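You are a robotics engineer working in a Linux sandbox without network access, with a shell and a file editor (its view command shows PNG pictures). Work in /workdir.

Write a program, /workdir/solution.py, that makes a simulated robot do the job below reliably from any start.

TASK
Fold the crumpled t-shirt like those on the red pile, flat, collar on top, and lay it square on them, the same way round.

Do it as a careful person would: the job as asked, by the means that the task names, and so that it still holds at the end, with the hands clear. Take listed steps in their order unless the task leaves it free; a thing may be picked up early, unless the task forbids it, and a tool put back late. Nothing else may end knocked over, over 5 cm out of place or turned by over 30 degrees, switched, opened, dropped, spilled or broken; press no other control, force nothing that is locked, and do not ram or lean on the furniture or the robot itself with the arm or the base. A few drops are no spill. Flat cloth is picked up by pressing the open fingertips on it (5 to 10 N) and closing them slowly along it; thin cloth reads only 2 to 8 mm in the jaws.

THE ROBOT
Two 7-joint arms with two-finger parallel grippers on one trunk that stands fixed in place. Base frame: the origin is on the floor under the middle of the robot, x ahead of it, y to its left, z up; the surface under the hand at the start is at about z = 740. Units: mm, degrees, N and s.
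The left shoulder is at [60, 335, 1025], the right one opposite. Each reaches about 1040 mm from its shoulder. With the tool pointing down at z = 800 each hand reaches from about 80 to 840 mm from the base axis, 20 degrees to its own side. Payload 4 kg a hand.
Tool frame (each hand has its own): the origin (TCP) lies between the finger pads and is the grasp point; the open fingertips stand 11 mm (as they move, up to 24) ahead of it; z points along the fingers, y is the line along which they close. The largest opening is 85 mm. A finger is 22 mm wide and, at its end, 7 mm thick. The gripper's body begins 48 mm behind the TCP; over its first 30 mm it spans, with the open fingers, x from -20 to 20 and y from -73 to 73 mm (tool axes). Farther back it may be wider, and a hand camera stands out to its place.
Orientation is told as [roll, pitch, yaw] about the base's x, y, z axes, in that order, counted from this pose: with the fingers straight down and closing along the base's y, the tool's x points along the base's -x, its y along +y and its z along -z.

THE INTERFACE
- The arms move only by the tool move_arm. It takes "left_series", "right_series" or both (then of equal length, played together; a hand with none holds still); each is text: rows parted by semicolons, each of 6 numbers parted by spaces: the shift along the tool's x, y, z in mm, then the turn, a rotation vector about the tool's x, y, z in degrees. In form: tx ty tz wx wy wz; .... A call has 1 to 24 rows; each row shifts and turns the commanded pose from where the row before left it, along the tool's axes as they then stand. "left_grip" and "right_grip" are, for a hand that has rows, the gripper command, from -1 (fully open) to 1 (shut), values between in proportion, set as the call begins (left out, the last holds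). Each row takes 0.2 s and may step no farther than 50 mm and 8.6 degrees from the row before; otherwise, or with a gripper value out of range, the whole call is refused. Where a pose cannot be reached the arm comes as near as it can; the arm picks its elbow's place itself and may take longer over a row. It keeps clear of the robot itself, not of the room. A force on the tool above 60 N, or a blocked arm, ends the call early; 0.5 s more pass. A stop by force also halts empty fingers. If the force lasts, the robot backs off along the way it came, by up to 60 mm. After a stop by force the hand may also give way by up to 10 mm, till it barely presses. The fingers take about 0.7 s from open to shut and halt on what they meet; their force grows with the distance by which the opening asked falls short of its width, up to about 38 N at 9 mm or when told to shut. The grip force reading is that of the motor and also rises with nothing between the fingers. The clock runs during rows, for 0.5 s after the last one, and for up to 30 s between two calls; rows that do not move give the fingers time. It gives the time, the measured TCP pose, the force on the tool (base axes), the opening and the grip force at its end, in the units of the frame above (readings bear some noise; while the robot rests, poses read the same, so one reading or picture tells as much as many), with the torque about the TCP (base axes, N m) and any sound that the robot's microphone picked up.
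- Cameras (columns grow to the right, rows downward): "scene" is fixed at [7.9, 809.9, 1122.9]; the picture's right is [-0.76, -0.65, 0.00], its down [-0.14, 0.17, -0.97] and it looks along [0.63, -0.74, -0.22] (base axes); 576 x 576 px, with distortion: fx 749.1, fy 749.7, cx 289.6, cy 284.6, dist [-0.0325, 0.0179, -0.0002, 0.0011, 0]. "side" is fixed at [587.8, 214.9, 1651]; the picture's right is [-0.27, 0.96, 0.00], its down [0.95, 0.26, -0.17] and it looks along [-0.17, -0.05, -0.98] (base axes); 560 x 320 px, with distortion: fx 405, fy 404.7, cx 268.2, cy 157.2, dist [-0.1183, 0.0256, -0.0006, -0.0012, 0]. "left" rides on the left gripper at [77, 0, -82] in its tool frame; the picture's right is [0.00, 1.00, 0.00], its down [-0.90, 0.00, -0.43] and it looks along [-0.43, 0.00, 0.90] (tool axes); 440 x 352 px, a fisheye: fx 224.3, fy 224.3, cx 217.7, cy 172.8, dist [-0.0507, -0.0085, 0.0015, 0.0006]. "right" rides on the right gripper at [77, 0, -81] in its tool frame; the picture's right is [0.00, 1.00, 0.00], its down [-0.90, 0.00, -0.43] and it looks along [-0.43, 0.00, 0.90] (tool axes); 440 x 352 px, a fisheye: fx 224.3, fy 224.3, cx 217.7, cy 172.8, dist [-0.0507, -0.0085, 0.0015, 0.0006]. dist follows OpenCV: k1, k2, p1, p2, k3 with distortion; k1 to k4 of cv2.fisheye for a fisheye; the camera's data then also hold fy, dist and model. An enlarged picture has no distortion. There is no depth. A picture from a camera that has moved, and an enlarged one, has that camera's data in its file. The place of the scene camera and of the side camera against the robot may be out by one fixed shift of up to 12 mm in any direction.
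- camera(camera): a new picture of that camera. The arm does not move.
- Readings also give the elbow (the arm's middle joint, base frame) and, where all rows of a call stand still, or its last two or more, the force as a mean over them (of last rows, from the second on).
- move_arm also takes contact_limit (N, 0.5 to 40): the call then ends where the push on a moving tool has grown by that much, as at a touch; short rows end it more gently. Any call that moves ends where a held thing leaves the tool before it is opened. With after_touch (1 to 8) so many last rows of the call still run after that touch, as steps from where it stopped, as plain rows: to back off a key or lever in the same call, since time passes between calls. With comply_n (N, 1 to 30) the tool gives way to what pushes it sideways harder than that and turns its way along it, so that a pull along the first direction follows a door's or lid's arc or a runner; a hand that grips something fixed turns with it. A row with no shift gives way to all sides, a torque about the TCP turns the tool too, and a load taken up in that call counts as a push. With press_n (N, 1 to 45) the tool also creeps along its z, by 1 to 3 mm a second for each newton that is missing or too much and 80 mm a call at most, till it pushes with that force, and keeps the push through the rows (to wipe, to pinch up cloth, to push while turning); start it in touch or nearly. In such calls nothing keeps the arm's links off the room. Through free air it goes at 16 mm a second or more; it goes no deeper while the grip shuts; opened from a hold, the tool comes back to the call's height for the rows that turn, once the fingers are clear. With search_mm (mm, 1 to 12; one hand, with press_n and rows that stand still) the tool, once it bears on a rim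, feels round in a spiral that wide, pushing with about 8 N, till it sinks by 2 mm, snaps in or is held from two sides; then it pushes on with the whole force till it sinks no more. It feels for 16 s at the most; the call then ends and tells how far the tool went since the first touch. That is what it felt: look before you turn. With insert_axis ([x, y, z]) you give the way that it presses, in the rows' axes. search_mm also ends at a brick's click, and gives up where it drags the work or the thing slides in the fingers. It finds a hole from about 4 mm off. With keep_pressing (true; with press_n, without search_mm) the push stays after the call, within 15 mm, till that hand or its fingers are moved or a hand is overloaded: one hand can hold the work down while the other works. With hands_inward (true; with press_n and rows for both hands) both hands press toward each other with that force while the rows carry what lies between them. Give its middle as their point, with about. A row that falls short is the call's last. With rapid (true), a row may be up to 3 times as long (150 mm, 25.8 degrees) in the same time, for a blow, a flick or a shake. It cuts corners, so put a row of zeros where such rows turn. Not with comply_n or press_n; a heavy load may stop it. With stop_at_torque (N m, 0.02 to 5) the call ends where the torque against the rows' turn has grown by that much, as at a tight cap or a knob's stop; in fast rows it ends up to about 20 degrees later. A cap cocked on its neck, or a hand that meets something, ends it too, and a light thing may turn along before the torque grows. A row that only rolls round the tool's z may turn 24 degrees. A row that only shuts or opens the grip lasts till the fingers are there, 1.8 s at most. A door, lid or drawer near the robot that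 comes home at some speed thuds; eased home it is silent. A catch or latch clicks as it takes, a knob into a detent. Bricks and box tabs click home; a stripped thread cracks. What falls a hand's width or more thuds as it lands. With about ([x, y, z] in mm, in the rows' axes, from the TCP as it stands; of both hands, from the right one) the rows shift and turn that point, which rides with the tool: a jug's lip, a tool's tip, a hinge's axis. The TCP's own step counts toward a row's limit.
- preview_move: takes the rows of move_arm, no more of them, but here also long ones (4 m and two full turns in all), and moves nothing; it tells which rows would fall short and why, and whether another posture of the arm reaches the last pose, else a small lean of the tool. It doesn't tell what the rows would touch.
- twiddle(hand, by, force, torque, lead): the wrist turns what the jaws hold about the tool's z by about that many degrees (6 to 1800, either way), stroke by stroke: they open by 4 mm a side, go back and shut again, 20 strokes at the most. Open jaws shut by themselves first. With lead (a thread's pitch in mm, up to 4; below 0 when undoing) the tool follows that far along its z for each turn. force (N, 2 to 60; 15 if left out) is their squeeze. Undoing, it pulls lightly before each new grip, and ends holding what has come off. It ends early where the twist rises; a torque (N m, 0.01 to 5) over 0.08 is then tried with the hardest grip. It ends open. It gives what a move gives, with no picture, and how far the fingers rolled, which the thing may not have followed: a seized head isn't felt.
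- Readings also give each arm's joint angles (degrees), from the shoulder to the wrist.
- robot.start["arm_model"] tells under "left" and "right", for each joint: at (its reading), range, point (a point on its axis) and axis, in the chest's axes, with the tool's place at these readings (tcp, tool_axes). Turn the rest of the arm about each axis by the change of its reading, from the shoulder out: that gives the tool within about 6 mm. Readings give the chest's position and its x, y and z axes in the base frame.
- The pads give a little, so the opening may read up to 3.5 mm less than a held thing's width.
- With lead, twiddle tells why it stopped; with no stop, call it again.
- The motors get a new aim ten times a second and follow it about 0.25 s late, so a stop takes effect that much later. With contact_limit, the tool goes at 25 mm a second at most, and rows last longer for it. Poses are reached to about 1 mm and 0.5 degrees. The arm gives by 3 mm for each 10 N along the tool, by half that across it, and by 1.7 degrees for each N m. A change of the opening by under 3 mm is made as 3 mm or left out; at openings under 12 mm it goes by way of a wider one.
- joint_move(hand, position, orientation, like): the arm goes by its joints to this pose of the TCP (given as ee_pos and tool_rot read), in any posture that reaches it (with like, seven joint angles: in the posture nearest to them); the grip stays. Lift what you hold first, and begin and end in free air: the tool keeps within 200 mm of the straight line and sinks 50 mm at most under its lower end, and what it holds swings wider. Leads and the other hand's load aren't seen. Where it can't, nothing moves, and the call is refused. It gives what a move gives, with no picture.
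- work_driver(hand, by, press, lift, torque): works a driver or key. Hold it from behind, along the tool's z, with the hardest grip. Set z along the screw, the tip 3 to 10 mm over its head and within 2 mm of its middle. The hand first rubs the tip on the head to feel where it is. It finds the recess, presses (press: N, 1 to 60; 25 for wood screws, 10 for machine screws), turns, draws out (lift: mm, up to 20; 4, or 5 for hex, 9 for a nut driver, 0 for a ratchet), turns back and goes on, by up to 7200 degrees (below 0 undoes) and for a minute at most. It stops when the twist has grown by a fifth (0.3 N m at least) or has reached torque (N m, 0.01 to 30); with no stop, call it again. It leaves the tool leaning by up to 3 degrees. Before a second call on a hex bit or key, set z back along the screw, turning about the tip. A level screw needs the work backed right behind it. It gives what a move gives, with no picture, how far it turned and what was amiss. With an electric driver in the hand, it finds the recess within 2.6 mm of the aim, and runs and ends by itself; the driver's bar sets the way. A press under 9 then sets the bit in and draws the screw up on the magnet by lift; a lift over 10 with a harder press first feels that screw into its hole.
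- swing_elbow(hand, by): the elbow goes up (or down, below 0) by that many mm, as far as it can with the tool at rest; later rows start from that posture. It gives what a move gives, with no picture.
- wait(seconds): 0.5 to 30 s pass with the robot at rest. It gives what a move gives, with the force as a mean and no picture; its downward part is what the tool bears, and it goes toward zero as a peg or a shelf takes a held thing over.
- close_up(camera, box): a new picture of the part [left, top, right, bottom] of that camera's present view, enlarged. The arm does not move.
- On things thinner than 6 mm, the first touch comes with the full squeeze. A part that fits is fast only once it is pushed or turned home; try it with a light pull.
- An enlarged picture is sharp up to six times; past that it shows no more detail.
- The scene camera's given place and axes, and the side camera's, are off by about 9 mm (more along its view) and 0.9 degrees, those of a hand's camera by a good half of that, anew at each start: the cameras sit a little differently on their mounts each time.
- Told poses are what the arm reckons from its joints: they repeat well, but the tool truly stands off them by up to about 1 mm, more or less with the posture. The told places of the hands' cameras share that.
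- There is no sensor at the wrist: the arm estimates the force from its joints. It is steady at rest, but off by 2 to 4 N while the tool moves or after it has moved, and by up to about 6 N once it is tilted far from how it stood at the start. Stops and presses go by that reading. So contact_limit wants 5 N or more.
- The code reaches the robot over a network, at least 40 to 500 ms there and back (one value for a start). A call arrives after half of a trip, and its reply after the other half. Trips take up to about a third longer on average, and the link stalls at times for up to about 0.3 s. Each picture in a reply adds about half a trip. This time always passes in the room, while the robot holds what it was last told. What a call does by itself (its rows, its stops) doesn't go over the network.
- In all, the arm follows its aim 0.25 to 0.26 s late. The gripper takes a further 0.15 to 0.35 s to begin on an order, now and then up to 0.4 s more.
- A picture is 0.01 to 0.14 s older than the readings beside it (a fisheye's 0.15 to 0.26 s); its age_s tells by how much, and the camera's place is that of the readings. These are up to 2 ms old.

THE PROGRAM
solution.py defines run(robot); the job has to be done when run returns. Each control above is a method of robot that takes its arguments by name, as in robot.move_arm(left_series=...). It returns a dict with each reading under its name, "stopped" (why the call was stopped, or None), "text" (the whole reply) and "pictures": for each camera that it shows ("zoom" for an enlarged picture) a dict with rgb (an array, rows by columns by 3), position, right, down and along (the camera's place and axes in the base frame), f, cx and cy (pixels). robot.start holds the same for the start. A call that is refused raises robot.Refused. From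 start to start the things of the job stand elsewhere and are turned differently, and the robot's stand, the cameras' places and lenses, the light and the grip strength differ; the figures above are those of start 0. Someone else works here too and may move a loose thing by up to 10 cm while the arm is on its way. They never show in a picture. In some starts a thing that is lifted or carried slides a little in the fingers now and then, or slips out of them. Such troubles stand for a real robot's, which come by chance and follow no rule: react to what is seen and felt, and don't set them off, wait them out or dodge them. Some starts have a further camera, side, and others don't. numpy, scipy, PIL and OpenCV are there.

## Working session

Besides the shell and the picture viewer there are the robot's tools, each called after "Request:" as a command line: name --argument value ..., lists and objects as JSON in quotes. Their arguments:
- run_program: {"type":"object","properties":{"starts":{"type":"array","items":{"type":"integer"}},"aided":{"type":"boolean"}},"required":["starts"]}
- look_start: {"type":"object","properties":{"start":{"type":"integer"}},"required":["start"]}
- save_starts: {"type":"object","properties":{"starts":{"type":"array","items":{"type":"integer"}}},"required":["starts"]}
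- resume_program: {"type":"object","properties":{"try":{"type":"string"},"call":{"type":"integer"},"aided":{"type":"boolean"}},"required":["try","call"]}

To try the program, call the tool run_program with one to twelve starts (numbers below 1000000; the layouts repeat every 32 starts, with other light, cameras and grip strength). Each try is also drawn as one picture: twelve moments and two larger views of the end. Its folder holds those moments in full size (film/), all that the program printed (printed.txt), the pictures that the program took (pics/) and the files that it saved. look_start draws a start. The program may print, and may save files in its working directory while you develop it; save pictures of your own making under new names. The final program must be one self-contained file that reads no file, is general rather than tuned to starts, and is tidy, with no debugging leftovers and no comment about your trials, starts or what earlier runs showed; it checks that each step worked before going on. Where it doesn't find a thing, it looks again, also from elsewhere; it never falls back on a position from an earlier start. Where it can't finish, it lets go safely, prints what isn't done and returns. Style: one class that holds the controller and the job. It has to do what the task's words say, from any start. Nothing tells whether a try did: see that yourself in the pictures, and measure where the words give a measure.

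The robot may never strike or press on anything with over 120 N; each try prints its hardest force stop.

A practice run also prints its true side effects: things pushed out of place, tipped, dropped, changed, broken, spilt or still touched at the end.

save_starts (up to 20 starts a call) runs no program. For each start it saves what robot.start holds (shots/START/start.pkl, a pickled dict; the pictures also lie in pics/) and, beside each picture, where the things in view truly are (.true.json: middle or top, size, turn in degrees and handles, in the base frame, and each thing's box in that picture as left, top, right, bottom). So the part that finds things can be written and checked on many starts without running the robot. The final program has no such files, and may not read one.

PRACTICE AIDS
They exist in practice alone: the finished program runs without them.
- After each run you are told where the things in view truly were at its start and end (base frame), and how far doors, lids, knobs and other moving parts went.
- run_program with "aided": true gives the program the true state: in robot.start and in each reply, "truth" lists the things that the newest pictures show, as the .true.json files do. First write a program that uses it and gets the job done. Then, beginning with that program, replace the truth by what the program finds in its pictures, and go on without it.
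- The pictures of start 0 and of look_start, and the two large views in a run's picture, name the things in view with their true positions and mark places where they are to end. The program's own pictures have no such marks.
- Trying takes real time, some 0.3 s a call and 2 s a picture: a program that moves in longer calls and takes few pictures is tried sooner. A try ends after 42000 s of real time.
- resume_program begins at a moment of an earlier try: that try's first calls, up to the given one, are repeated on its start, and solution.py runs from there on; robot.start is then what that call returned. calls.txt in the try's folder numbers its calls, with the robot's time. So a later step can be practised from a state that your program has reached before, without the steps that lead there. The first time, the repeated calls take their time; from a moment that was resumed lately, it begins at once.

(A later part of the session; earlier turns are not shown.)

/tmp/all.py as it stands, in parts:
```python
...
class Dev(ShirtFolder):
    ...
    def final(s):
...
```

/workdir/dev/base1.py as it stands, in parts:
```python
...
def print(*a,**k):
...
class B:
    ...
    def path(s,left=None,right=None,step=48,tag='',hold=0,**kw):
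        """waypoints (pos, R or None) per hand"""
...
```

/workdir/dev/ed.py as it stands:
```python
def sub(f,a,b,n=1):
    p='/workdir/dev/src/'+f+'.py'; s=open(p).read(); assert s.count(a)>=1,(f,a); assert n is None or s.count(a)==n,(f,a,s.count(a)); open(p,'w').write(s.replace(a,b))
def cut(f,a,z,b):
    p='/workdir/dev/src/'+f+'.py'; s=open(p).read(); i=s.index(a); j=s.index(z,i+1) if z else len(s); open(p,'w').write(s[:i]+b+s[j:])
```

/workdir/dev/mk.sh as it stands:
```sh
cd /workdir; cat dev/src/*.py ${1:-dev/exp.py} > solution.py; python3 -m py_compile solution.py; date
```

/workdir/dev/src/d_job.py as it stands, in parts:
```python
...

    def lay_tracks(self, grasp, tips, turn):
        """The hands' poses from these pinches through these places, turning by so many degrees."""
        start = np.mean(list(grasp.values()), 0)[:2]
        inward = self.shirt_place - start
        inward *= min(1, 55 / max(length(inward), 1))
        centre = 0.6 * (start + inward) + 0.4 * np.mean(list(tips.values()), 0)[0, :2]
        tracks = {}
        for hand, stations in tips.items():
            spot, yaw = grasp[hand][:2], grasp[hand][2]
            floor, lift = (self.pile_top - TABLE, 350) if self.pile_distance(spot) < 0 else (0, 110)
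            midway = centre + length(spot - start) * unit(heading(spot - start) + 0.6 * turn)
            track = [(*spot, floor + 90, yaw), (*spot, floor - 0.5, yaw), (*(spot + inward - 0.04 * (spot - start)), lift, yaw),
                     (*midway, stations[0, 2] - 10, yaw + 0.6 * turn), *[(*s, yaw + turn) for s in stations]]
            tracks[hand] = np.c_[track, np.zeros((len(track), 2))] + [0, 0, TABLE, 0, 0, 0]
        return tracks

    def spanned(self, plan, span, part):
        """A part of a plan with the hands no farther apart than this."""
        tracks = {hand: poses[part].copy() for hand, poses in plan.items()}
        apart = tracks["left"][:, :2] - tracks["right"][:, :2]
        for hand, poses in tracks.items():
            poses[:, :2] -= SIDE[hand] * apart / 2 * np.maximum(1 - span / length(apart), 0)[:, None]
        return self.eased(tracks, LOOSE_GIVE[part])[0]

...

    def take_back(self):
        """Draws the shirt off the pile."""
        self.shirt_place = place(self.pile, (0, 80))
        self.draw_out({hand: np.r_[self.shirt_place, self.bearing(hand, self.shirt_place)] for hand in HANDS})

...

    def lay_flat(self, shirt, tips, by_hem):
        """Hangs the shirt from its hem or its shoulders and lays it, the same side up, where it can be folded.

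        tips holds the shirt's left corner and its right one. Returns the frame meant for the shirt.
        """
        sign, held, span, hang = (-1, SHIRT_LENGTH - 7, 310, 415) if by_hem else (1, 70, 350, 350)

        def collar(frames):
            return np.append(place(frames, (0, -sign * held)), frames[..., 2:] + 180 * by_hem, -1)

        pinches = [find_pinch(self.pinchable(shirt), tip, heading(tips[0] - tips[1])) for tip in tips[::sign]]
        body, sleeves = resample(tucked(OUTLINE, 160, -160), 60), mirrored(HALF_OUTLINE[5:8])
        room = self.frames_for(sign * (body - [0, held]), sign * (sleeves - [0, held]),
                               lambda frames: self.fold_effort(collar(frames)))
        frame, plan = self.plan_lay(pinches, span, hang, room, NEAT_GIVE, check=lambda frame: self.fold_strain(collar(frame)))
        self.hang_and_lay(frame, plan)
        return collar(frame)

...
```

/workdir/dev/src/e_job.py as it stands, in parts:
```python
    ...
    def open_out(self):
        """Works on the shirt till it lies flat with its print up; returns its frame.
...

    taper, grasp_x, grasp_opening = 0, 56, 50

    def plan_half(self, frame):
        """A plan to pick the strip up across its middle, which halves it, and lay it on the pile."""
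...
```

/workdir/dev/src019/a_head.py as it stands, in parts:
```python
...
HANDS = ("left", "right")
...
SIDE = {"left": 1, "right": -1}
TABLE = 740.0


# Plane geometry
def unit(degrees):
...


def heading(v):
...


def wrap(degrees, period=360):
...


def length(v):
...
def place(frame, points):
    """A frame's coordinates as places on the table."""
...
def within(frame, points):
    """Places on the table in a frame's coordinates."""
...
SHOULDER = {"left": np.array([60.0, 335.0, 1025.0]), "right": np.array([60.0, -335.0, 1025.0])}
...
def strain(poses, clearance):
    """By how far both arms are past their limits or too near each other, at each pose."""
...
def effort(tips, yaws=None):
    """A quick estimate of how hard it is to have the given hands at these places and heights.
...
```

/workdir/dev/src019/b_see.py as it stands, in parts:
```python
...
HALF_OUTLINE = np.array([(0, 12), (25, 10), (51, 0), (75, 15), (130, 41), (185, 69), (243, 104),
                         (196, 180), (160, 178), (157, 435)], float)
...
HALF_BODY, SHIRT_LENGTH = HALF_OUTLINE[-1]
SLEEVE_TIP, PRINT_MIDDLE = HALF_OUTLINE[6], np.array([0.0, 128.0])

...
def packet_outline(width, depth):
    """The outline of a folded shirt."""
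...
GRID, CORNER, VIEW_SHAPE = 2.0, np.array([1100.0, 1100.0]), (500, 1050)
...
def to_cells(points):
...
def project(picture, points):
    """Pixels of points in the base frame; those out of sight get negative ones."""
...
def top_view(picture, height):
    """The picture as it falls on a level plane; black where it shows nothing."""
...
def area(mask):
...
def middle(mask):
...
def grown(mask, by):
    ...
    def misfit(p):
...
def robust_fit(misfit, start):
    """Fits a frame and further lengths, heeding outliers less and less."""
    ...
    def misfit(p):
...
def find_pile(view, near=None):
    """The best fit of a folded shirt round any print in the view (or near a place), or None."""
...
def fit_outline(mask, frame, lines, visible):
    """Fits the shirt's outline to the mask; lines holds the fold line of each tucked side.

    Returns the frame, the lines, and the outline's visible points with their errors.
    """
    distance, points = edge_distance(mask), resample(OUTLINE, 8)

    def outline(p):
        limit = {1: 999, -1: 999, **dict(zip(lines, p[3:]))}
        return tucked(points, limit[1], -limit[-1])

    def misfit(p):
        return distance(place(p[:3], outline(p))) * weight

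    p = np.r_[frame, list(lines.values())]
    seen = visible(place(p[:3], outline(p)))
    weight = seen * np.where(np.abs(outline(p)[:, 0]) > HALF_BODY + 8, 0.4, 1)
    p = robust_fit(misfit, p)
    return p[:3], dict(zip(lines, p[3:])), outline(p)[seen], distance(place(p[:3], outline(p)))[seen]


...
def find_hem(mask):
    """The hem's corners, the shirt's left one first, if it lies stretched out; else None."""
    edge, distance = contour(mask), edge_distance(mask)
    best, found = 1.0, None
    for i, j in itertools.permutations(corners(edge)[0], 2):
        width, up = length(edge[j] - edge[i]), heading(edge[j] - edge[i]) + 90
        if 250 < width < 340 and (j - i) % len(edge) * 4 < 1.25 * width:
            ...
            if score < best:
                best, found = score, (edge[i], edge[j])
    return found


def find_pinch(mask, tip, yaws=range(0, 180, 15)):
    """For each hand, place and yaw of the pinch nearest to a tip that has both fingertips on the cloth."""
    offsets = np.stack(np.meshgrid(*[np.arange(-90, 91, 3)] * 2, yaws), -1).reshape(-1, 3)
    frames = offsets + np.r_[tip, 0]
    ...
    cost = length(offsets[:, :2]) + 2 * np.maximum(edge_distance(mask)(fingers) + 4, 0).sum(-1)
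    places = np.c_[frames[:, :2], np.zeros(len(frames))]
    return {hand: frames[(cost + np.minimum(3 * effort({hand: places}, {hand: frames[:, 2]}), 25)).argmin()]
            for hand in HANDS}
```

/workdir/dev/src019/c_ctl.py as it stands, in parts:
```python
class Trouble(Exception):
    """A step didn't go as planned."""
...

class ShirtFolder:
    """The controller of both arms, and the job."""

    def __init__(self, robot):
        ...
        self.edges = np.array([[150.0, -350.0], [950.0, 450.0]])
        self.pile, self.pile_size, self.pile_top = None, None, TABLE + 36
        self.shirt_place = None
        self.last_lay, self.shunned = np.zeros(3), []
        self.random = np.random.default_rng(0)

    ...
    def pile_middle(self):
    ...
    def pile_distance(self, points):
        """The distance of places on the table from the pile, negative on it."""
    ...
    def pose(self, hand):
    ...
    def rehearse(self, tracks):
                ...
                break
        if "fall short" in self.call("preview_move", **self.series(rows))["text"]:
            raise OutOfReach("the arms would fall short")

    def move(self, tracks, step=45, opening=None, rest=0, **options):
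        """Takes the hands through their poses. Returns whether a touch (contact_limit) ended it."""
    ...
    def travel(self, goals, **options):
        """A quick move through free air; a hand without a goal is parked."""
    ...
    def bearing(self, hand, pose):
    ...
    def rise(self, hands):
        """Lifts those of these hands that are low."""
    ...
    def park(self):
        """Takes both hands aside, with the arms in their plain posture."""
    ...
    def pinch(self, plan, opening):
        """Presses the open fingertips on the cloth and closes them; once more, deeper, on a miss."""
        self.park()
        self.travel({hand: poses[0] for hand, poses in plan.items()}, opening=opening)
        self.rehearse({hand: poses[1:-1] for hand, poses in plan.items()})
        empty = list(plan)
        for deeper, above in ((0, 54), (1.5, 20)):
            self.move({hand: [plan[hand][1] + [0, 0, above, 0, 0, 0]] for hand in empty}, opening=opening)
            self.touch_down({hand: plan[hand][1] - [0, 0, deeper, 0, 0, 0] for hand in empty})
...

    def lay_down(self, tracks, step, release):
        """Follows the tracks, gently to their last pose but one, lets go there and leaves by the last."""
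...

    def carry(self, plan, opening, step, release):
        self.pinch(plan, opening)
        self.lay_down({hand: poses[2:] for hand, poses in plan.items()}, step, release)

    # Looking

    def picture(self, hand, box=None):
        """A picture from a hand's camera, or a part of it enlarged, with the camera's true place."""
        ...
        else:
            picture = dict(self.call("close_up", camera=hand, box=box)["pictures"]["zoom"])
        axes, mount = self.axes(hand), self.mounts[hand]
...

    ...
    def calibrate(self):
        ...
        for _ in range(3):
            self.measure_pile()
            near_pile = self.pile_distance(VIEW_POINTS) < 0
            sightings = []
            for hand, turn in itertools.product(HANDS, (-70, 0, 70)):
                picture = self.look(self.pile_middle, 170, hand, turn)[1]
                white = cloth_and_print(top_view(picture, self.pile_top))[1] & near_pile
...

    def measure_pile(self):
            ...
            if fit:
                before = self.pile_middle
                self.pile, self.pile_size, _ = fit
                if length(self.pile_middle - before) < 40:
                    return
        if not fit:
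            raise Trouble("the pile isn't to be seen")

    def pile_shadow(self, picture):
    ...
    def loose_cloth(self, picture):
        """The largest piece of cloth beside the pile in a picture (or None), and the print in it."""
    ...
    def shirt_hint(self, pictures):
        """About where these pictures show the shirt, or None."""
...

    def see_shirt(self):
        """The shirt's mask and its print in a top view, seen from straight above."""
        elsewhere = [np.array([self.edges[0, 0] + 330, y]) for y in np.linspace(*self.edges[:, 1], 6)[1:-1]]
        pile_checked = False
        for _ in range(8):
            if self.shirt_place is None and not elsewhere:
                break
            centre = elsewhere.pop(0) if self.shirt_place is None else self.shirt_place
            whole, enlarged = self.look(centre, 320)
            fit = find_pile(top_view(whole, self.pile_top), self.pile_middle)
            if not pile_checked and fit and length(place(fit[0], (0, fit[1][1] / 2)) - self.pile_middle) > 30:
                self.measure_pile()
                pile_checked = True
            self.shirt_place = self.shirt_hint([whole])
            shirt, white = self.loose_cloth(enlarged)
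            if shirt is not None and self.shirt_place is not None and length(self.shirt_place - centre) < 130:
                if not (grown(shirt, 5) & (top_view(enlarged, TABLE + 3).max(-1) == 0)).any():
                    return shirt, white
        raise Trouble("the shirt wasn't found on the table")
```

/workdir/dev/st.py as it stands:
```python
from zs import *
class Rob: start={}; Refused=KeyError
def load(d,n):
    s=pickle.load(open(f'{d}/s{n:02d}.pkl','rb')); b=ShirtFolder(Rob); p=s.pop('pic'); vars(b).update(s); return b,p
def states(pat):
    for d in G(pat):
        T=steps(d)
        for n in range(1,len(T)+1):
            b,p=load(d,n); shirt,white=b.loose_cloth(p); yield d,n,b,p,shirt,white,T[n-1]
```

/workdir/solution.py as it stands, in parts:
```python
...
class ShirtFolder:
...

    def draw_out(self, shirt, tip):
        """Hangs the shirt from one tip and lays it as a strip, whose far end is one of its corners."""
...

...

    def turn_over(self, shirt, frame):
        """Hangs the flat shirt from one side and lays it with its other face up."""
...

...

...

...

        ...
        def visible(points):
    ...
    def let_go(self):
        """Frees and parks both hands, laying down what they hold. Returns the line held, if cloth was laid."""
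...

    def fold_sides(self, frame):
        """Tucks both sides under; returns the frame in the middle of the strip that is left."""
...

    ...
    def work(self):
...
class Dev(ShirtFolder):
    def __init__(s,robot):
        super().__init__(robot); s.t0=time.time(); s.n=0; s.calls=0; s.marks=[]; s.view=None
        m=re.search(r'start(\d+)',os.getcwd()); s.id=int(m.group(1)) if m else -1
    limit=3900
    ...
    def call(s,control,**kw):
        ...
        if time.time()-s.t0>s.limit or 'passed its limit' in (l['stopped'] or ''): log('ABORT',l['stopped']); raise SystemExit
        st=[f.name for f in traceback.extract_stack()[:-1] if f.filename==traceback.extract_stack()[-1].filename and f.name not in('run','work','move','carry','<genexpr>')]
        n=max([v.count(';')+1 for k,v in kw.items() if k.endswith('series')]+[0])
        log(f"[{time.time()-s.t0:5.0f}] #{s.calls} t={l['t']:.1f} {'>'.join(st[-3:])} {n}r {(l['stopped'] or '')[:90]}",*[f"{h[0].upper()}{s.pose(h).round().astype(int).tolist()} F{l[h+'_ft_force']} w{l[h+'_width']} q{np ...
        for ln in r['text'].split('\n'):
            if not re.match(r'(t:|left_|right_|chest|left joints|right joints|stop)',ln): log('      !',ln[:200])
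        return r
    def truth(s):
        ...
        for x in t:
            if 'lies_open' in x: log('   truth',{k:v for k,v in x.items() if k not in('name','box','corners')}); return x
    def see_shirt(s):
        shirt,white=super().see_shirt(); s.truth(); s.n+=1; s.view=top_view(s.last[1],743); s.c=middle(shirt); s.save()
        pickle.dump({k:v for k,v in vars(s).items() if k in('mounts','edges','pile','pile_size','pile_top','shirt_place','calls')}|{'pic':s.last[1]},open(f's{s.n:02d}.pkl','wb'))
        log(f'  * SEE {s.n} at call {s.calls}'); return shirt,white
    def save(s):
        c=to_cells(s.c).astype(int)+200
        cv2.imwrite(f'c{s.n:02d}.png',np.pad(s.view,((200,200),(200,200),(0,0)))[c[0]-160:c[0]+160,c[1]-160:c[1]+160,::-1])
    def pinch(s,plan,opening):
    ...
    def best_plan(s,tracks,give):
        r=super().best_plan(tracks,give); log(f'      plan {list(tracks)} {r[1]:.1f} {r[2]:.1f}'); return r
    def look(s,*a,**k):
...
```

```bash
cd /workdir; sed -i "s#+f+'.py'#+f.removesuffix('.py')+'.py'#" dev/ed.py; python3 - <<'E'
import sys; sys.path.insert(0,'dev')
from ed import *
sub('b_see.py','''SLEEVE_TIP, PRINT_MIDDLE = HALF_OUTLINE[6], np.array([0.0, 128.0])''','''SHOULDER_SEAM, SLEEVE_TIP, PRINT_MIDDLE = np.array([165.0, 59.0]), HALF_OUTLINE[6], np.array([0.0, 124.0])''')
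sub('b_see.py','''    Returns the frame, the lines, and the outline's visible points with their errors.''','''    Returns the frame, the lines, and the errors along the visible part of the body.''')
sub('b_see.py','''    seen = visible(place(p[:3], outline(p)))
    weight = seen * np.where(np.abs(outline(p)[:, 0]) > HALF_BODY + 8, 0.4, 1)
    p = robust_fit(misfit, p)
    return p[:3], dict(zip(lines, p[3:])), outline(p)[seen], distance(place(p[:3], outline(p)))[seen]''','''    weight = visible(place(p[:3], outline(p))) * np.where(np.abs(outline(p)[:, 0]) > HALF_BODY + 8, 0.4, 1)
    p = robust_fit(misfit, p)
    return p[:3], dict(zip(lines, p[3:])), np.abs(misfit(p))[weight == 1]''')
sub('b_see.py','''score, (edge[i], edge[j])''','''score, edge[[i, j]]''')
sub('b_see.py','''def find_pinch(mask, tip, yaws=range(0, 180, 15)):
    """For each hand, place and yaw of the pinch nearest to a tip that has both fingertips on the cloth."""
    offsets = np.stack(np.meshgrid(*[np.arange(-90, 91, 3)] * 2, yaws), -1).reshape(-1, 3)''','''def find_pinch(mask, tip, yaw=None):
    """For each hand, place and yaw of the pinch nearest to a tip that has both fingertips on the cloth.

    A given yaw is preferred as long as the arm can follow it.
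    """
    offsets = np.stack(np.meshgrid(*[np.arange(-90, 91, 3)] * 2, (yaw or 0) + np.arange(0, 180, 15)), -1).reshape(-1, 3)''')
sub('b_see.py','''    places = np.c_[frames[:, :2], np.zeros(len(frames))]
''','''    if yaw is not None:
        cost += 14 * np.abs(unit(frames[:, 2] - yaw)[:, 1])
    places = np.c_[frames[:, :2], np.zeros(len(frames))]
''')
sub('b_see.py','np.minimum(3 * effort({hand: places}, {hand: frames[:, 2]}), 25)','np.minimum(3 * effort({hand: places}, {hand: frames[:, 2]}), 35)')
sub('a_head.py','TABLE = 740.0\n','TABLE = 740.0\nMOST_PINCHES = 60\n')
sub('c_ctl.py','''class ShirtFolder:''','''class OutOfTries(Exception):
    """The shirt has been handled so often that going on is of no use."""


class ShirtFolder:''')
sub('c_ctl.py','''        self.shirt_place = None
        self.last_lay''','''        self.shirt_place, self.held, self.pinches = None, None, 0
        self.last_lay''')
sub('c_ctl.py','''        self.park()
        self.travel({hand: poses[0] for hand, poses in plan.items()}, opening=opening)''','''        self.pinches += 1
        if self.pinches > MOST_PINCHES:
            raise OutOfTries("the shirt couldn't be folded")
        self.park()
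        self.travel({hand: poses[0] for hand, poses in plan.items()}, opening=opening)''')
sub('c_ctl.py','''        for deeper, above in ((0, 54), (1.5, 20)):
            self.move({hand: [plan[hand][1] + [0, 0, above, 0, 0, 0]] for hand in empty}, opening=opening)''','''        for deeper, rise in ((0, -36), (1.5, 20)):
            self.move({hand: [np.r_[plan[hand][1, :2], self.pose(hand)[2] + rise, plan[hand][1, 3:]]] for hand in empty},
                      opening=opening)''')
sub('c_ctl.py','''    def carry(self, plan, opening, step, release):
        self.pinch(plan, opening)
        self.lay_down({hand: poses[2:] for hand, poses in plan.items()}, step, release)

''','')
cut('c_ctl.py','    def see_shirt(self):',None,'''    def see_shirt(self):
        """The shirt's mask and its print in a top view, seen from straight above; empty if it isn't on the table."""
        elsewhere = [np.array([self.edges[0, 0] + 330, y]) for y in np.linspace(*self.edges[:, 1], 6)[1:-1]]
        pile_checked = False
        for _ in range(10):
            if self.shirt_place is None and not elsewhere:
                break
            centre = elsewhere.pop(0) if self.shirt_place is None else self.shirt_place
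            whole, enlarged = self.look(centre, 320)
            fit = find_pile(top_view(whole, self.pile_top), self.pile_middle)
            if not pile_checked and fit and length(place(fit[0], (0, fit[1][1] / 2)) - self.pile_middle) > 30:
                pile_checked = True
                with suppress(Trouble):
                    self.measure_pile()
            self.shirt_place = self.shirt_hint([whole])
            if self.shirt_place is not None and length(self.shirt_place - centre) < 110:
                shirt, white = self.loose_cloth(enlarged)
                if shirt is None or (grown(shirt, 5) & (top_view(enlarged, TABLE + 3).max(-1) == 0)).any():
                    return self.loose_cloth(whole)
                return shirt, white
        return np.zeros((2,) + VIEW_SHAPE, bool)

''')
sub('c_ctl.py','''                    break
        self.measure_pile()

    def measure_pile(self):
        """Brings the pile's frame and size up to date from straight above."""''','''                    break
        self.pile_size = self.measure_pile()

    def measure_pile(self):
        """Brings the pile's frame up to date from straight above; returns its size."""''')
sub('c_ctl.py','''                before = self.pile_middle
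                self.pile, self.pile_size, _ = fit
                if length(self.pile_middle - before) < 40:
                    return
        if not fit:
            raise Trouble("the pile isn't to be seen")
''','''                before, self.pile = self.pile_middle, fit[0]
                if length(self.pile_middle - before) < 40:
                    break
        if not fit:
            raise Trouble("the pile isn't to be seen")
        return fit[1]
''')
E
cat > dev/src/f_run.py <<'E'

def run(robot):
    folder = ShirtFolder(robot)
    try:
        amiss = folder.work()
    except (Trouble, OutOfTries) as trouble:
        amiss = str(trouble)
    with suppress(Trouble):
        folder.let_go()
    print(f"Not done: the shirt doesn't lie neatly on the pile ({amiss})." if amiss else "The shirt lies folded on the pile.")
E
cat > dev/src/y_dev.py <<'E'

import time,os,re,builtins,pickle,traceback,sys
np.set_printoptions(suppress=True,precision=1,linewidth=200)
def log(*a):
    with open('log.txt','a') as f: builtins.print(*a,file=f)
KEEP=('mounts','edges','pile','pile_size','pile_top','shirt_place','calls','held','taper','grasp_x','grasp_opening')
class Dev(ShirtFolder):
    limit=9000; again=False
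    def __init__(s,robot):
        super().__init__(robot); s.t0=time.time(); s.n=0; s.calls=0; s.view=None; s.finals=0; s.known={}
        m=re.search(r'start(\d+)',os.getcwd()); s.id=int(m.group(1)) if m else -1
    def vary(s): pass
    def inspect(s):
        r=super().inspect(); s.shots=[s.last[1]]; t=s.truth(); s.finals+=1
        log('  * FINAL',s.finals,{k[-10:]:round(float(v),2) for k,v in r.items()},'pile',s.pile,s.pile_size,round(s.pile_top),'par',s.taper,s.grasp_x,s.grasp_opening)
        s.view=top_view(s.shots[0],s.pile_top+15); s.c=s.pile_middle; s.n+=1
        cv2.polylines(s.view,[to_cells(place(s.pile,packet_outline(*s.pile_size)))[:,::-1].round().astype(np.int32)],True,(0,255,0)); s.save(); s.view=None
        hand='left' if s.pile_middle[1]>0 else 'right'
        try:
            for turn in (SIDE[hand]*-80,):
                d=s.bearing(hand,s.pile_middle)+turn
                s.travel({hand:np.r_[s.pile_middle-230*unit(d),TABLE+160,d+180,-42,0]},rest=2); w=s.picture(hand)
                q=project(w,np.c_[s.pile_middle+170*unit(np.arange(0,360,30)),np.tile([TABLE,TABLE+90],6)]); b=np.r_[np.clip(q.min(0),0,(440,352)),np.clip(q.max(0),0,(440,352))]
                s.shots.append(s.picture(hand,[int(v) for v in b]))
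                s.rise([hand]); s.move({hand:[s.pose(hand)+[0,0,150,0,0,0]]})
        except Trouble as e: log('side view',e)
        s.park()
        pickle.dump({k:getattr(s,k) for k in KEEP+('shots',)}|{'truth':t,'r':r},open(f'final{s.finals}.pkl','wb'))
        s.vary()
        if s.again and time.time()-s.t0>s.limit-2600: log('ABORT done'); raise SystemExit
        return {'again':2} if s.again else r
    def fitted(s,shirt,frame,lines):
        r=super().fitted(shirt,frame,lines); log(f'  * fit {r[0]} { {k:round(float(v)) for k,v in r[1].items()} } body {np.percentile(r[2],[50,70,90,100])} print {area(s.white):.0f}',within(r[0],middle(s.white)) if s.white.any() else ''); return r
    def recover(s,trouble): log(f'  * trouble {trouble}'); return super().recover(trouble)
    def call(s,control,**kw):
        r=super().call(control,**kw); s.calls+=1; l=s.state
        if control in('camera','close_up'): return r
        if control=='preview_move':
            if 'fall short' in r['text']: log('      preview',r['text'][:250])
            return r
        if time.time()-s.t0>s.limit: log('ABORT time'); raise SystemExit
        st=[f.name for f in traceback.extract_stack()[:-1] if f.filename==traceback.extract_stack()[-1].filename and f.name not in('run','work','move','<genexpr>')]
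        n=max([v.count(';')+1 for k,v in kw.items() if k.endswith('series')]+[0])
        log(f"[{time.time()-s.t0:5.0f}] #{s.calls} t={l['t']:.1f} {'>'.join(st[-3:])} {n}r {(l['stopped'] or '')[:90]}",*[f"{h[0].upper()}{s.pose(h).round().astype(int).tolist()} F{l[h+'_ft_force']} w{l[h+'_width']} q{np.round(l[h+'_joint angles']).astype(int).tolist()}".replace(', ',',') for h in HANDS if h+'_series' in kw or kw.get('hand')==h])
        for ln in r['text'].split('\n'):
            if not re.match(r'(t:|left_|right_|chest|left joints|right joints|stop)',ln): log('      !',ln[:200])
        return r
    def truth(s):
        t=s.state.get('truth')
        if t is None: return None
        if isinstance(t,dict): t=t['things']
        out=None
        for x in t:
            if 'lies_open' in x: log('   truth',{k:v for k,v in x.items() if k not in('name','box')}); out=x
            elif 'yaw' in x:
                k=x['centre'][2]>760; v=np.r_[x['centre'][:2],x['yaw']]
                if k not in s.known or np.abs(v-s.known[k]).max()>2: log('  * PILE',k,v,'was',s.known.get(k)); s.known[k]=v
        return out
    def see_shirt(s):
        shirt,white=super().see_shirt(); s.white=white; t=s.truth(); s.n+=1
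        s.view=top_view(s.seen[1],743); s.c=middle(shirt) if shirt.any() else s.pile_middle; s.save()
        pickle.dump({k:getattr(s,k) for k in KEEP}|{'pic':s.seen[1],'truth':t},open(f's{s.n:02d}.pkl','wb'))
        log(f'  * SEE {s.n} at call {s.calls} area {area(shirt):.0f} print {area(white):.0f}'); return shirt,white
    def save(s):
        c=to_cells(s.c).astype(int)+200
        cv2.imwrite(f'c{s.n:02d}.png',np.pad(s.view,((200,200),(200,200),(0,0)))[c[0]-160:c[0]+160,c[1]-160:c[1]+160,::-1])
    def pinch(s,plan,opening):
        fr=[(f.f_code.co_name,f.f_locals) for f,_ in traceback.walk_stack(None)]
        op=[('hem' if v['by_hem'] else 'shoulders') if n=='lay_flat' else 'tuck' if n=='fold_sides' else n for n,v in fr if n in('take_back','draw_out','spread','lay_flat','turn_over','fold_sides')]
        op=op[-1] if op else 'half'; log('  * OP',op,s.last_lay)
        if s.view is not None:
            for h,p in plan.items():
                a,b=(tuple(int(v) for v in to_cells(p[1][:2]+k*opening/2*unit(p[1][3]+90))[::-1]) for k in(1,-1))
                cv2.line(s.view,a,b,(0,255,0) if h=='left' else (0,160,255),2)
            c=to_cells(s.c).astype(int); cv2.putText(s.view,op,(int(c[1])-145,int(c[0])+152),0,0.6,(0,0,255),2); s.save()
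        super().pinch(plan,opening)
    def best_plan(s,tracks,give):
        r=super().best_plan(tracks,give); log(f'      plan {list(tracks)} {r[1]:.1f} {r[2]:.1f}'); return r
    def look(s,*a,**k):
        s.last=super().look(*a,**k)
        if a[1]==320: s.seen=s.last
        return s.last
def guarded(f):
    def run(robot):
        try: f(robot)
        except (Exception,SystemExit): log(traceback.format_exc())
    return run
E
cat > dev/exp.py <<'E'
class Exp(Dev):
    limit=10000; again=True
    def vary(s):
        s.taper,s.grasp_x,s.grasp_opening=[(0,56,50),(3,56,50),(0,66,50),(0,56,36)][(s.id+s.finals)%4]
@guarded
def run(robot):
    e=Exp(robot); e.vary(); log(e.work())
E
cat > dev/sm.sh <<'E'
cd /workdir; for d in $(ls -dv runs/$1_start*); do echo "== ${d##*_}: $(grep -E '^\[' $d/log.txt | tail -1 | cut -c1-20) $(grep -E '\* OP|\* trouble|^ABORT|\* FINAL|Error|PILE.*was \[' $d/log.txt | sed -E 's/  \* OP (\w+).*/\1/; s/  \* trouble (.{0,70}).*/[!\1]/; s/.*FINAL.*/FINAL/; s/.*PILE.*/{PILE}/; s/draw_out/strip/; s/spread/sp/; s/shoulders/sh/; s/turn_over/turn/' | tr '\n' ' ')"; done
E
sh dev/mk.sh; cat dev/lay.py | head -20; python3 -m pyflakes solution.py 2>&1 | head
```

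```text
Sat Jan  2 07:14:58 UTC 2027
import json,glob,numpy as np,pickle
def layouts():
    L={}
    for k in range(32):
        th={}
        for f in glob.glob(f'shots/{k}/pics/*.true.json'):
            for t in json.load(open(f))['things']:
                th[(t['name'],round(t['centre'][2]))]=t
        top=[t for (n,z),t in th.items() if n.startswith('folded') and z>765]
        heap=[t for (n,z),t in th.items() if n.startswith('red')]
        L[k]=(top[0] if top else None,heap[0] if heap else None,list(th))
    return L
if __name__=='__main__':
    for k,(p,h,n) in layouts().items():
        if p is None: print(k,n); continue
        c=np.array(p['centre'][:2]); a=p['yaw']+90; a=(a+180)%360-180; u=np.array([np.cos(np.radians(a)),np.sin(np.radians(a))]); v=np.array([-u[1],u[0]])
        SL=np.array([60,335]); SR=np.array([60,-335])
        print(k,c,round(a),'heap',h and h['centre'][:2],'L-collar %.0f L-fold %.0f R-collar %.0f'%(np.linalg.norm(c+70*u+65*v-SL),np.linalg.norm(c-95*u+65*v-SL),np.linalg.norm(c+70*u-65*v-SR)))
python3.13: No module named pyflakes
```

```bash
cd /workdir; cat > dev/fake.py <<'E'
from st import *
class FakeRobot:
    class Refused(Exception): pass
    def __init__(s):
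        s.p={'left':np.array([430,620,1044.]),'right':np.array([430,-620,1044.])}; s.a={h:np.diag([-1.,1,-1]) for h in HANDS}; s.w={h:85. for h in HANDS}; s.start=s.read(); s.rows=0
    def read(s):
        r={'t':0,'stopped':None,'text':''}
        for h in HANDS:
            r[h+'_ee_pos']=s.p[h].copy(); r[h+'_tool_rot']=Rotation.from_matrix(s.a[h]*[-1,1,-1]).as_euler('xyz',degrees=True); r[h+'_width']=s.w[h]; r[h+'_ft_force']=np.zeros(3)
            r[h+'_joint angles']=[-SIDE[h]*heading(s.p[h][:2]-SHOULDER[h][:2])]+[0]*6
        return r
    def move_arm(s,**k):
        for h in HANDS:
            if h+'_series' in k:
                R=np.array([[float(v) for v in r.split()] for r in k[h+'_series'].split(';')]); m=3 if k.get('rapid') else 1
                assert len(R)<=24 and length(R[:,:3]).max()<=50*m and length(R[:,3:]).max()<=8.6*m,R
                for r in R: s.p[h]=s.p[h]+s.a[h]@r[:3]; s.a[h]=s.a[h]@Rotation.from_rotvec(r[3:],degrees=True).as_matrix()
                if h+'_grip' in k: s.w[h]=max(3,(1-k[h+'_grip'])*42.5)
        return s.read()
    def preview_move(s,**k): return {'text':''}
    def wait(s,**k): return s.read()
    def joint_move(s,hand,position,orientation,like):
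        s.p[hand]=np.array(position); s.a[hand]=Rotation.from_euler('xyz',orientation,degrees=True).as_matrix()*[-1,1,-1]; return s.read()
class Done(BaseException): pass
class Off(ShirtFolder):
    def setup(s,d,n):
        st=pickle.load(open(f'{d}/s{n:02d}.pkl','rb')); s.pic=st.pop('pic'); vars(s).update(st); s.seen=0; s.res=[]; s.ops=[]; return s
    def see_shirt(s):
        s.seen+=1
        if s.seen>1: raise Done
        return s.loose_cloth(s.pic)
    def pinch(s,plan,opening):
        s.ops.append(([('hem' if f.f_locals['by_hem'] else 'shoulders') if f.f_code.co_name=='lay_flat' else f.f_code.co_name for f,_ in traceback.walk_stack(None) if f.f_code.co_name in('take_back','draw_out','spread','lay_flat','turn_over','fold')][-1],plan)); super().pinch(plan,opening)
    def best_plan(s,t,g):
        r=super().best_plan(t,g); s.res.append(f"{r[1]:.0f}/{r[2]:.1f}"); return r
    def recover(s,t): print('   trouble',t); return super().recover(t)
if __name__=='__main__':
    for d in G(sys.argv[1]):
        for n in range(1,len(G(d+'/s*.pkl'))+1):
            b=Off(FakeRobot()).setup(d,n); t0=time.time()
            if n>1 and b.held is None: b.held=b.shirt_place+np.array([[150,200],[150,-200]])
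            try: r=b.open_out()
            except Done: r=None
            op,plan=b.ops[-1] if b.ops else ('FLAT',{})
            print(d[5:],n,op,r if r is not None else b.last_lay,*b.res[-5:],f'{time.time()-t0:.1f}s',[int(wrap(p[1,3]-heading(plan['left'][1,:2]-plan['right'][1,:2]),180)) for p in plan.values()] if op in('hem','shoulders') else '')
E
python3 dev/fake.py 'runs/019_start[0146]' 2>&1 | cut -c1-220
```

```text
Traceback (most recent call last):
  File "/workdir/dev/fake.py", line 42, in <module>
    try: r=b.open_out()
           ~~~~~~~~~~^^
  File "/tmp/all.py", line 1118, in open_out
    self.draw_out(find_pinch(self.pinchable(shirt), tip))
    ~~~~~~~~~~~~~^^^^^^^^^^^^^^^^^^^^^^^^^^^^^^^^^^^^^^^^
  File "/tmp/all.py", line 964, in draw_out
    self.pinch(plan, 32)
    ~~~~~~~~~~^^^^^^^^^^
  File "/workdir/dev/fake.py", line 33, in pinch
    s.ops.append(([('hem' if f.f_locals['by_hem'] else 'shoulders') if f.f_code.co_name=='lay_flat' else f.f_code.co_name for f,_ in traceback.walk_stack(None) if f.f_code.co_name in('take_back','draw_out','spread','lay_
                  ~~~~~~~~~~~~~~~~~~~~~~~~~~~~~~~~~~~~~~~~~~~~~~~~~~~~~~~~~~~~~~~~~~~~~~~~~~~~~~~~~~~~~~~~~~~~~~~~~~~~~~~~~~~~~~~~~~~~~~~~~~~~~~~~~~~~~~~~~~~~~~~~~~~~~~~~~~~~~~~~~~~~~~~~~~~~~~~~~~~~~~~~~~~~~~~~~~~~~~~~~~
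IndexError: list index out of range
```

```bash
cd /workdir; sed -i 's/walk_stack(None)/walk_stack(sys._getframe())/' dev/fake.py dev/src/y_dev.py; python3 dev/fake.py 'runs/019_start[0146]' 2>&1 | cut -c1-220
```

```text
019_start0 1 draw_out [688. 537.  50.] 1/0.0 0.9s 
019_start0 2 spread [708. 357. -10.] 1/0.1 1.1s 
019_start0 3 spread [688. 357.   0.] 4/0.6 1.1s 
019_start0 4 spread [688. 432.   0.] 11/1.9 4/0.3 1.4s 
019_start0 5 hem [ 328.  267. -170.] 918/15.7 2/0.0 12/0.5 10/0.3 217/3.8 4.0s [-2, 4]
019_start0 6 hem [ 328.  267. -170.] 918/15.7 2/0.0 12/0.5 10/0.3 217/3.8 15.6s [48, 0]
019_start0 7 spread [708. 357. -10.] 1/0.0 1.1s 
019_start0 8 hem [ 328.  267. -170.] 918/15.7 2/0.0 12/0.5 10/0.3 217/3.8 3.7s [-1, 11]
019_start0 9 hem [ 328.  267. -170.] 918/15.7 2/0.0 12/0.5 10/0.3 217/3.8 18.5s [48, -1]
019_start0 10 hem [ 328. -258.  170.] 2/0.1 297/4.7 23/1.5 10/1.4 346/5.8 18.8s [37, -1]
019_start1 1 draw_out [706. 335.  30.] 1/0.0 1.0s 
019_start1 2 spread [646.   5.  10.] 1/0.0 1.5s 
Traceback (most recent call last):
  File "/workdir/dev/fake.py", line 42, in <module>
    try: r=b.open_out()
           ~~~~~~~~~~^^
  File "/tmp/all.py", line 1100, in open_out
    on_table = area(self.pinchable(shirt)) > 12000
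                    ~~~~~~~~~~~~~~^^^^^^^
  File "/tmp/all.py", line 953, in pinchable
    return shirt & (self.table_margin(VIEW_POINTS) > 8) & (self.pile_distance(VIEW_POINTS) > 22)
           ~~~~~~^~~~~~~~~~~~~~~~~~~~~~~~~~~~~~~~~~~~~~
TypeError: unsupported operand type(s) for &: 'NoneType' and 'bool'
```

```bash
cd /workdir; cat > /tmp/a.py <<'E'
import sys; sys.path.insert(0,'dev')
from fake import *
b=Off(FakeRobot()).setup('runs/019_start0',5); print(b.pile,b.edges)
fr=np.r_[place(np.array([328,267,-170.]),(0,428)),10]
for gx in (56,58,62,66):
    b.grasp_x=gx; b.res=[]; plan,left=b.plan_half(fr); print(gx,b.res,left)
    if gx==56:
        for h in HANDS: print(plan[h].round())
        print(strain(plan,b.clearance).round(1))
E
python3 /tmp/a.py
```

```text
[707.7 -26.4  -6.5] [[ 284. -498.]
 [1070.  992.]]
56 ['10/0.3', '217/3.8'] 0.2631080715556777
[[ 513.  357.  830.  100.  -12.   -0.]
 [ 513.  357.  739.  100.  -12.    0.]
 [ 621.  376.  910.  100.   -9.   -3.]
 [ 661.  383. 1029.  100.   -7.  -12.]
 [ 766.   23. 1024.   82.  -14.  -19.]
 [ 766.   23.  979.   83.  -14.  -16.]
 [ 572.   45.  824.   81.  -14.  -25.]
 [ 506.   53.  780.   81.  -13.  -36.]
 [ 482.   56.  834.   80.  -13.  -26.]]
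[[ 533.  246.  830.  100.   13.    0.]
 [ 533.  246.  739.  101.   14.   -1.]
 [ 641.  265.  910.  101.   14.  -21.]
 [ 680.  272. 1029.  101.   15.  -35.]
 [ 753.  -88. 1024.   86.   12.  -13.]
 [ 753.  -88.  979.   85.   10.  -10.]
 [ 559.  -66.  824.   85.    9.  -23.]
 [ 494.  -58.  780.   86.    9.  -37.]
 [ 470.  -56.  834.   86.    9.  -27.]]
[[0.  0.  0.  0.  0.  0.  0.  0.  0.  0.  0.  0.  0.  0.  0.  0.  0.  0.  0.  0.  0.  0.  0.  0.  0.  0.  0.  0. ]
 [0.  0.  0.  0.  0.  0.  0.  0.  0.  0.  0.  0.  0.  0.  0.  0.  0.  0.  0.  0.  0.  0.  0.  0.  0.  0.  0.  0. ]
 [0.  0.  0.  0.  0.  0.  0.3 0.  0.  0.  0.  0.  0.  0.  0.  0.  0.  0.  0.  0.  0.  0.  0.  0.  0.  0.  0.  0. ]
 [0.  0.  0.  0.  0.  0.  0.  0.  0.  0.  0.  0.  0.  0.  0.  0.  0.  0.  0.  0.  0.  0.  0.  0.  0.  0.  0.  0. ]
 [0.1 0.  0.  0.  0.  0.  0.  0.  0.  0.  0.  0.  0.  0.  0.  0.  0.  0.  0.  0.  0.  0.  0.  0.  0.  0.  0.  0. ]
 [0.1 0.  0.  0.  0.  0.  0.  0.  0.  0.  0.  0.  0.  0.  0.  0.  0.  0.  0.  0.  0.  0.  0.  0.  0.  0.  0.  0. ]
 [0.  0.  0.  0.  0.  0.  0.  0.  0.  0.  0.  0.  0.  0.  0.  0.  0.  0.  0.  0.  0.  0.  0.  0.  0.  0.  0.  0. ]
 [0.  0.  0.  0.  0.  0.  0.  0.  0.  0.  0.  0.  0.  0.  0.  0.  0.  0.  0.  0.  0.  0.  0.  0.  0.  0.  0.  0. ]
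 [0.  0.  0.  0.  0.  0.  0.  0.  0.  0.  0.  0.  0.  0.  0.  0.  0.  0.  0.  0.  0.  0.  0.  0.  0.  0.  0.  0. ]]
58 ['9/0.9', '269/4.2'] 0.8730318935921559
62 ['7/0.7', '565/8.3'] 0.690575395510848
66 ['7/0.1', '535/8.2'] 0.08502156621358381
```

```bash
cd /workdir; python3 - <<'E'
import sys; sys.path.insert(0,'dev')
from ed import *
cut('d_job','    def lay_tracks(','    def spanned(','''    def lay_tracks(self, grasp, tips, turn):
        """The hands' poses from these pinches through these places, turning by so many degrees."""
        start, (*goal, high) = np.mean(list(grasp.values()), 0)[:2], np.mean(list(tips.values()), 0)[0]
        inward = self.shirt_place - start
        inward *= min(1, 55 / max(length(inward), 1))
        centre, high = 0.6 * (start + inward) + 0.4 * np.array(goal), high - 10
        if self.pile_distance(np.linspace(centre, goal, 12)).min() < 90 or self.pile_distance(start) < 0:
            centre, high = start + inward, high + 60
        floor = self.pile_top - TABLE if self.pile_distance(start) < 0 and len(grasp) == 1 else 0
        tracks = {}
        for hand, stations in tips.items():
            spot, yaw = grasp[hand][:2], grasp[hand][2]
            midway = centre + length(spot - start) * unit(heading(spot - start) + 0.6 * turn)
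            track = [(*spot, floor + 90, yaw), (*spot, floor - 0.5, yaw), (*(spot + inward - 0.04 * (spot - start)), floor + 110, yaw),
                     (*midway, high, yaw + 0.6 * turn), *[(*s, yaw + turn) for s in stations]]
            tracks[hand] = np.c_[track, np.zeros((len(track), 2))] + [0, 0, TABLE, 0, 0, 0]
        return tracks

''')
sub('d_job','''        if self.pile_distance(np.linspace(centre, goal, 12)).min() < 90 or self.pile_distance(start) < 0:''','''        if self.pile_distance(np.linspace(start + inward, goal, 12)).min() < 70:''')
E
sed -i 's/            if n>1 and b.held/            if b.loose_cloth(b.pic)[0] is None or area(b.loose_cloth(b.pic)[0])<25000: continue\n            if n>1 and b.held/' dev/fake.py
cat > /tmp/a.py <<'E'
import sys; sys.path.insert(0,'dev')
from fake import *
for k in (5,7):
    b=Off(FakeRobot()).setup(f'runs/019_start{k}',5); f=pickle.load(open(f'runs/019_start{k}/final.pkl','rb')); b.pile=f['pile']
    b.look=lambda *a:(None,f['shots'][0]); print(b.inspect())
    b.take_back(); print(b.res,b.last_lay,[p.round() for p in b.ops[-1][1].values()])
    b.robot.w['left']=3; b.state.update(b.robot.read()); print(b.let_go(),b.held)
E
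python3 /tmp/a.py & python3 dev/fake.py 'runs/019_start[1-47-9]' 2>&1 | cut -c1-220
```

```text
{'its size is off': np.float64(1.0118401899908585), 'its edges are off': np.float64(0.6437170992843534), "it isn't in the middle": np.float64(0.6176523814776876), 'it lies askew': np.float64(0.05908731383842029), 'a part sticks out': np.float64(1.2686755178436504)}
['7/0.6'] [352.  20.  90.] [array([[ 627., -187.,  869.,   11.,  -19.,    0.],
       [ 627., -187.,  778.,    8.,  -23.,    0.],
       [ 627., -187.,  889.,    3.,  -18.,    7.],
       [ 627., -187., 1293.,  -15.,    7.,   37.],
       [ 352., -510., 1243.,  -17.,   15.,   15.],
       [ 352.,  -42.,  792.,  -10.,   10.,    8.],
       [ 352.,    8.,  745.,   -5.,    7.,    3.],
       [ 352.,   20.,  810.,   -3.,    6.,    2.]])]
True [[ 313.  -160.2]
 [ 311.  -159.8]]
{'its size is off': np.float64(1.2556941350408544), 'its edges are off': np.float64(0.7280561988671899), "it isn't in the middle": np.float64(0.442305423925382), 'it lies askew': np.float64(0.23893674950265417), 'a part sticks out': np.float64(1.3331147425237257)}
['3/0.0'] [528. 631.  70.] [array([[ 649.,  112.,  864.,  -22.,   11.,    0.],
       [ 649.,  112.,  773.,  -24.,   13.,    0.],
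       [ 649.,  112.,  884.,  -30.,   18.,    8.],
       [ 649.,  112., 1293.,  -40.,   26.,   23.],
       [ 347.,  133., 1243.,  -35.,   18.,   13.],
       [ 507.,  573.,  792.,  -32.,   13.,    6.],
       [ 524.,  620.,  745.,  -30.,    9.,    3.],
       [ 528.,  631.,  810.,  -29.,    7.,    2.]])]
True [[527.1 631.3]
 [528.9 630.7]]
019_start1 1 draw_out [706. 335.  30.] 1/0.0 1.2s 
019_start1 2 spread [646.   5.  10.] 1/0.0 2.0s 
019_start1 5 hem [266. 110. 160.] 8/0.3 3/0.2 1/0.0 22/1.0 386/7.5 4.2s [0, 0]
019_start1 6 turn_over [ 586. -115.  -50.] 1/0.0 1.6s 
019_start1 8 hem [ 226.  -10. -180.] 21/0.4 19/0.2 1/0.0 15/0.6 49/0.7 5.0s [0, 0]
019_start1 9 hem [ 226.  -10. -180.] 21/0.4 19/0.2 1/0.0 15/0.6 49/0.7 4.9s [-14, -18]
019_start1 10 spread [626.  80.  20.] 1/0.0 1.6s 
019_start1 11 hem [246.  50. 170.] 11/0.4 3/0.1 1/0.0 16/0.2 57/1.9 4.5s [0, -6]
019_start2 1 draw_out [568. -85. -70.] 1/0.0 1.1s 
019_start2 2 spread [728. 170.   0.] 1/0.0 1.5s 
019_start2 3 spread [728. 170.   0.] 1/0.3 1.5s 
019_start2 4 hem [ 428.   95. -180.] 1722/15.0 6/0.4 11/1.0 108/1.3 918/13.8 16.1s [0, 0]
019_start2 5 turn_over [488. 350. 130.] 9/0.2 1.5s 
019_start2 6 spread [748. 170.  10.] 2/0.1 1.3s 
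019_start2 7 spread [748. 170.  10.] 2/0.3 1.2s 
019_start2 8 hem [ 428.   95. -180.] 1722/15.0 6/0.4 11/1.0 108/1.3 918/13.8 19.2s [0, 0]
019_start2 9 hem [ 428.   95. -180.] 1722/15.0 6/0.4 11/1.0 108/1.3 918/13.8 19.7s [1, 0]
019_start2 10 hem [ 428.   95. -180.] 1722/15.0 6/0.4 11/1.0 108/1.3 918/13.8 21.6s [0, 0]
019_start3 1 draw_out [682. 544.  50.] 1/0.0 1.1s 
019_start3 2 spread [682. 304. -20.] 0/0.0 1.3s 
019_start3 3 spread [682. 289. -10.] 2/0.3 1.3s 
019_start3 4 spread [682. 304. -20.] 1/0.2 1.3s 
019_start3 5 hem [ 222.  274. -180.] 1386/15.8 3/0.2 5/0.2 15/0.4 1296/10.5 9.6s [0, 18]
019_start3 6 turn_over [542. 454.  80.] 24/1.5 1.7s 
019_start3 7 spread [642. 334.  10.] 28/1.5 1.3s 
019_start3 8 spread [642. 334.   0.] 1/0.0 1.6s 
019_start3 9 hem [ 262.  244. -160.] 463/5.7 6/1.3 12/0.5 12/0.3 1873/15.6 5.0s [0, 0]
019_start3 10 FLAT [654.7 244.9  -0.5] 874/11.9 2/0.1 4/0.0 13/0.4 1017/13.2 2.8s 
019_start4 1 draw_out [706. 335.  30.] 1/0.0 1.1s 
019_start4 2 spread [706. -10. -10.] 1/0.0 1.5s 
019_start4 3 spread [646.  35.  10.] 1/0.0 1.4s 
019_start4 4 hem [286. 185. 150.] 6/0.3 798/10.7 1/0.0 25/0.3 961/12.4 6.0s [0, -4]
019_start4 5 hem [266. 170. 160.] 15/0.9 4/0.3 1/0.0 28/0.4 392/8.2 8.1s [0, 0]
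019_start4 6 hem [286. 185. 150.] 6/0.3 798/10.7 1/0.0 25/0.3 961/12.4 3.9s [0, 0]
019_start4 7 turn_over [526. 215.  60.] 2/0.1 1.5s 
019_start4 8 hem [286. 185. 150.] 6/0.3 798/10.7 1/0.0 25/0.3 961/12.4 3.8s [0, 0]
019_start4 9 hem [326. 245. 130.] 6/0.1 284/9.2 1/0.0 36/0.8 832/12.5 6.1s [0, 0]
019_start4 10 FLAT [661.7 -73.7 -30. ] 9/1.1 4/0.6 0/0.0 39/1.0 752/8.6 2.5s 
019_start7 1 draw_out [528. 631.  70.] 1/0.0 0.9s 
019_start7 2 spread [708. 481.  10.] 3/0.2 1.2s 
019_start7 3 spread [708. 481.  10.] 5/0.5 1.2s 
019_start7 4 spread [708. 481.  10.] 16/0.7 1.2s 
019_start7 5 spread [708. 481.  10.] 15/1.1 1.3s 
019_start7 6 hem [ 368. -179. -180.] 2/0.5 1423/16.6 26/1.6 23/0.5 931/16.1 7.3s [-5, -1]
019_start7 7 FLAT [ 752.2 -186.1   -9.6] 1/0.3 2418/22.3 2/0.1 13/0.9 1449/11.9 3.4s 
019_start7 8 spread [708. 481.  10.] 6/0.6 1.2s 
019_start7 9 spread [708. 481.  10.] 17/0.8 1.5s 
019_start8 1 draw_out [ 506. -160.  -80.] 1/0.0 1.1s 
019_start8 2 spread [726.  50.  10.] 1/0.0 1.3s 
019_start8 3 spread [726.  50.  10.] 2/1.0 1.2s 
019_start8 4 spread [726.  80.  20.] 1/0.0 1.4s 
019_start8 5 spread [726.  50.  10.] 0/0.0 1.3s 
019_start8 6 hem [ 366.   80. -160.] 12/0.6 10/0.1 13/0.1 20/0.4 385/6.1 15.0s [0, -12]
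019_start8 7 turn_over [666. -70. -50.] 1/0.0 1.6s 
019_start8 8 hem [ 306.   95. -180.] 244/4.9 2/0.3 3/0.0 11/0.3 208/5.3 7.8s [0, 0]
019_start8 9 spread [726. 110. -20.] 1/0.0 1.4s 
019_start8 10 spread [706. 110. -30.] 20/0.5 1.3s 
019_start9 1 draw_out [506. 204. -60.] 1/0.0 1.0s 
019_start9 2 spread [606. 414.   0.] 3/0.1 1.5s 
019_start9 3 spread [606. 414.   0.] 3/0.6 1.2s 
019_start9 4 spread [646. 384. -10.] 1/0.1 1.5s 
019_start9 5 hem [ 246. -216. -180.] 4/0.3 770/15.7 9/0.8 22/1.0 235/4.6 6.1s [-1, 8]
019_start9 6 turn_over [ 786. -216.  -50.] 14/0.7 1.5s 
019_start9 7 hem [ 246. -216. -180.] 3/0.0 610/7.7 6/0.4 23/0.6 445/6.4 3.6s [0, 0]
019_start9 9 spread [726. 309. -20.] 4/0.8 1.2s 
```

```bash
cd /workdir; sh dev/mk.sh
```

```text
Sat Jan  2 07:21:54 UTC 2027
```

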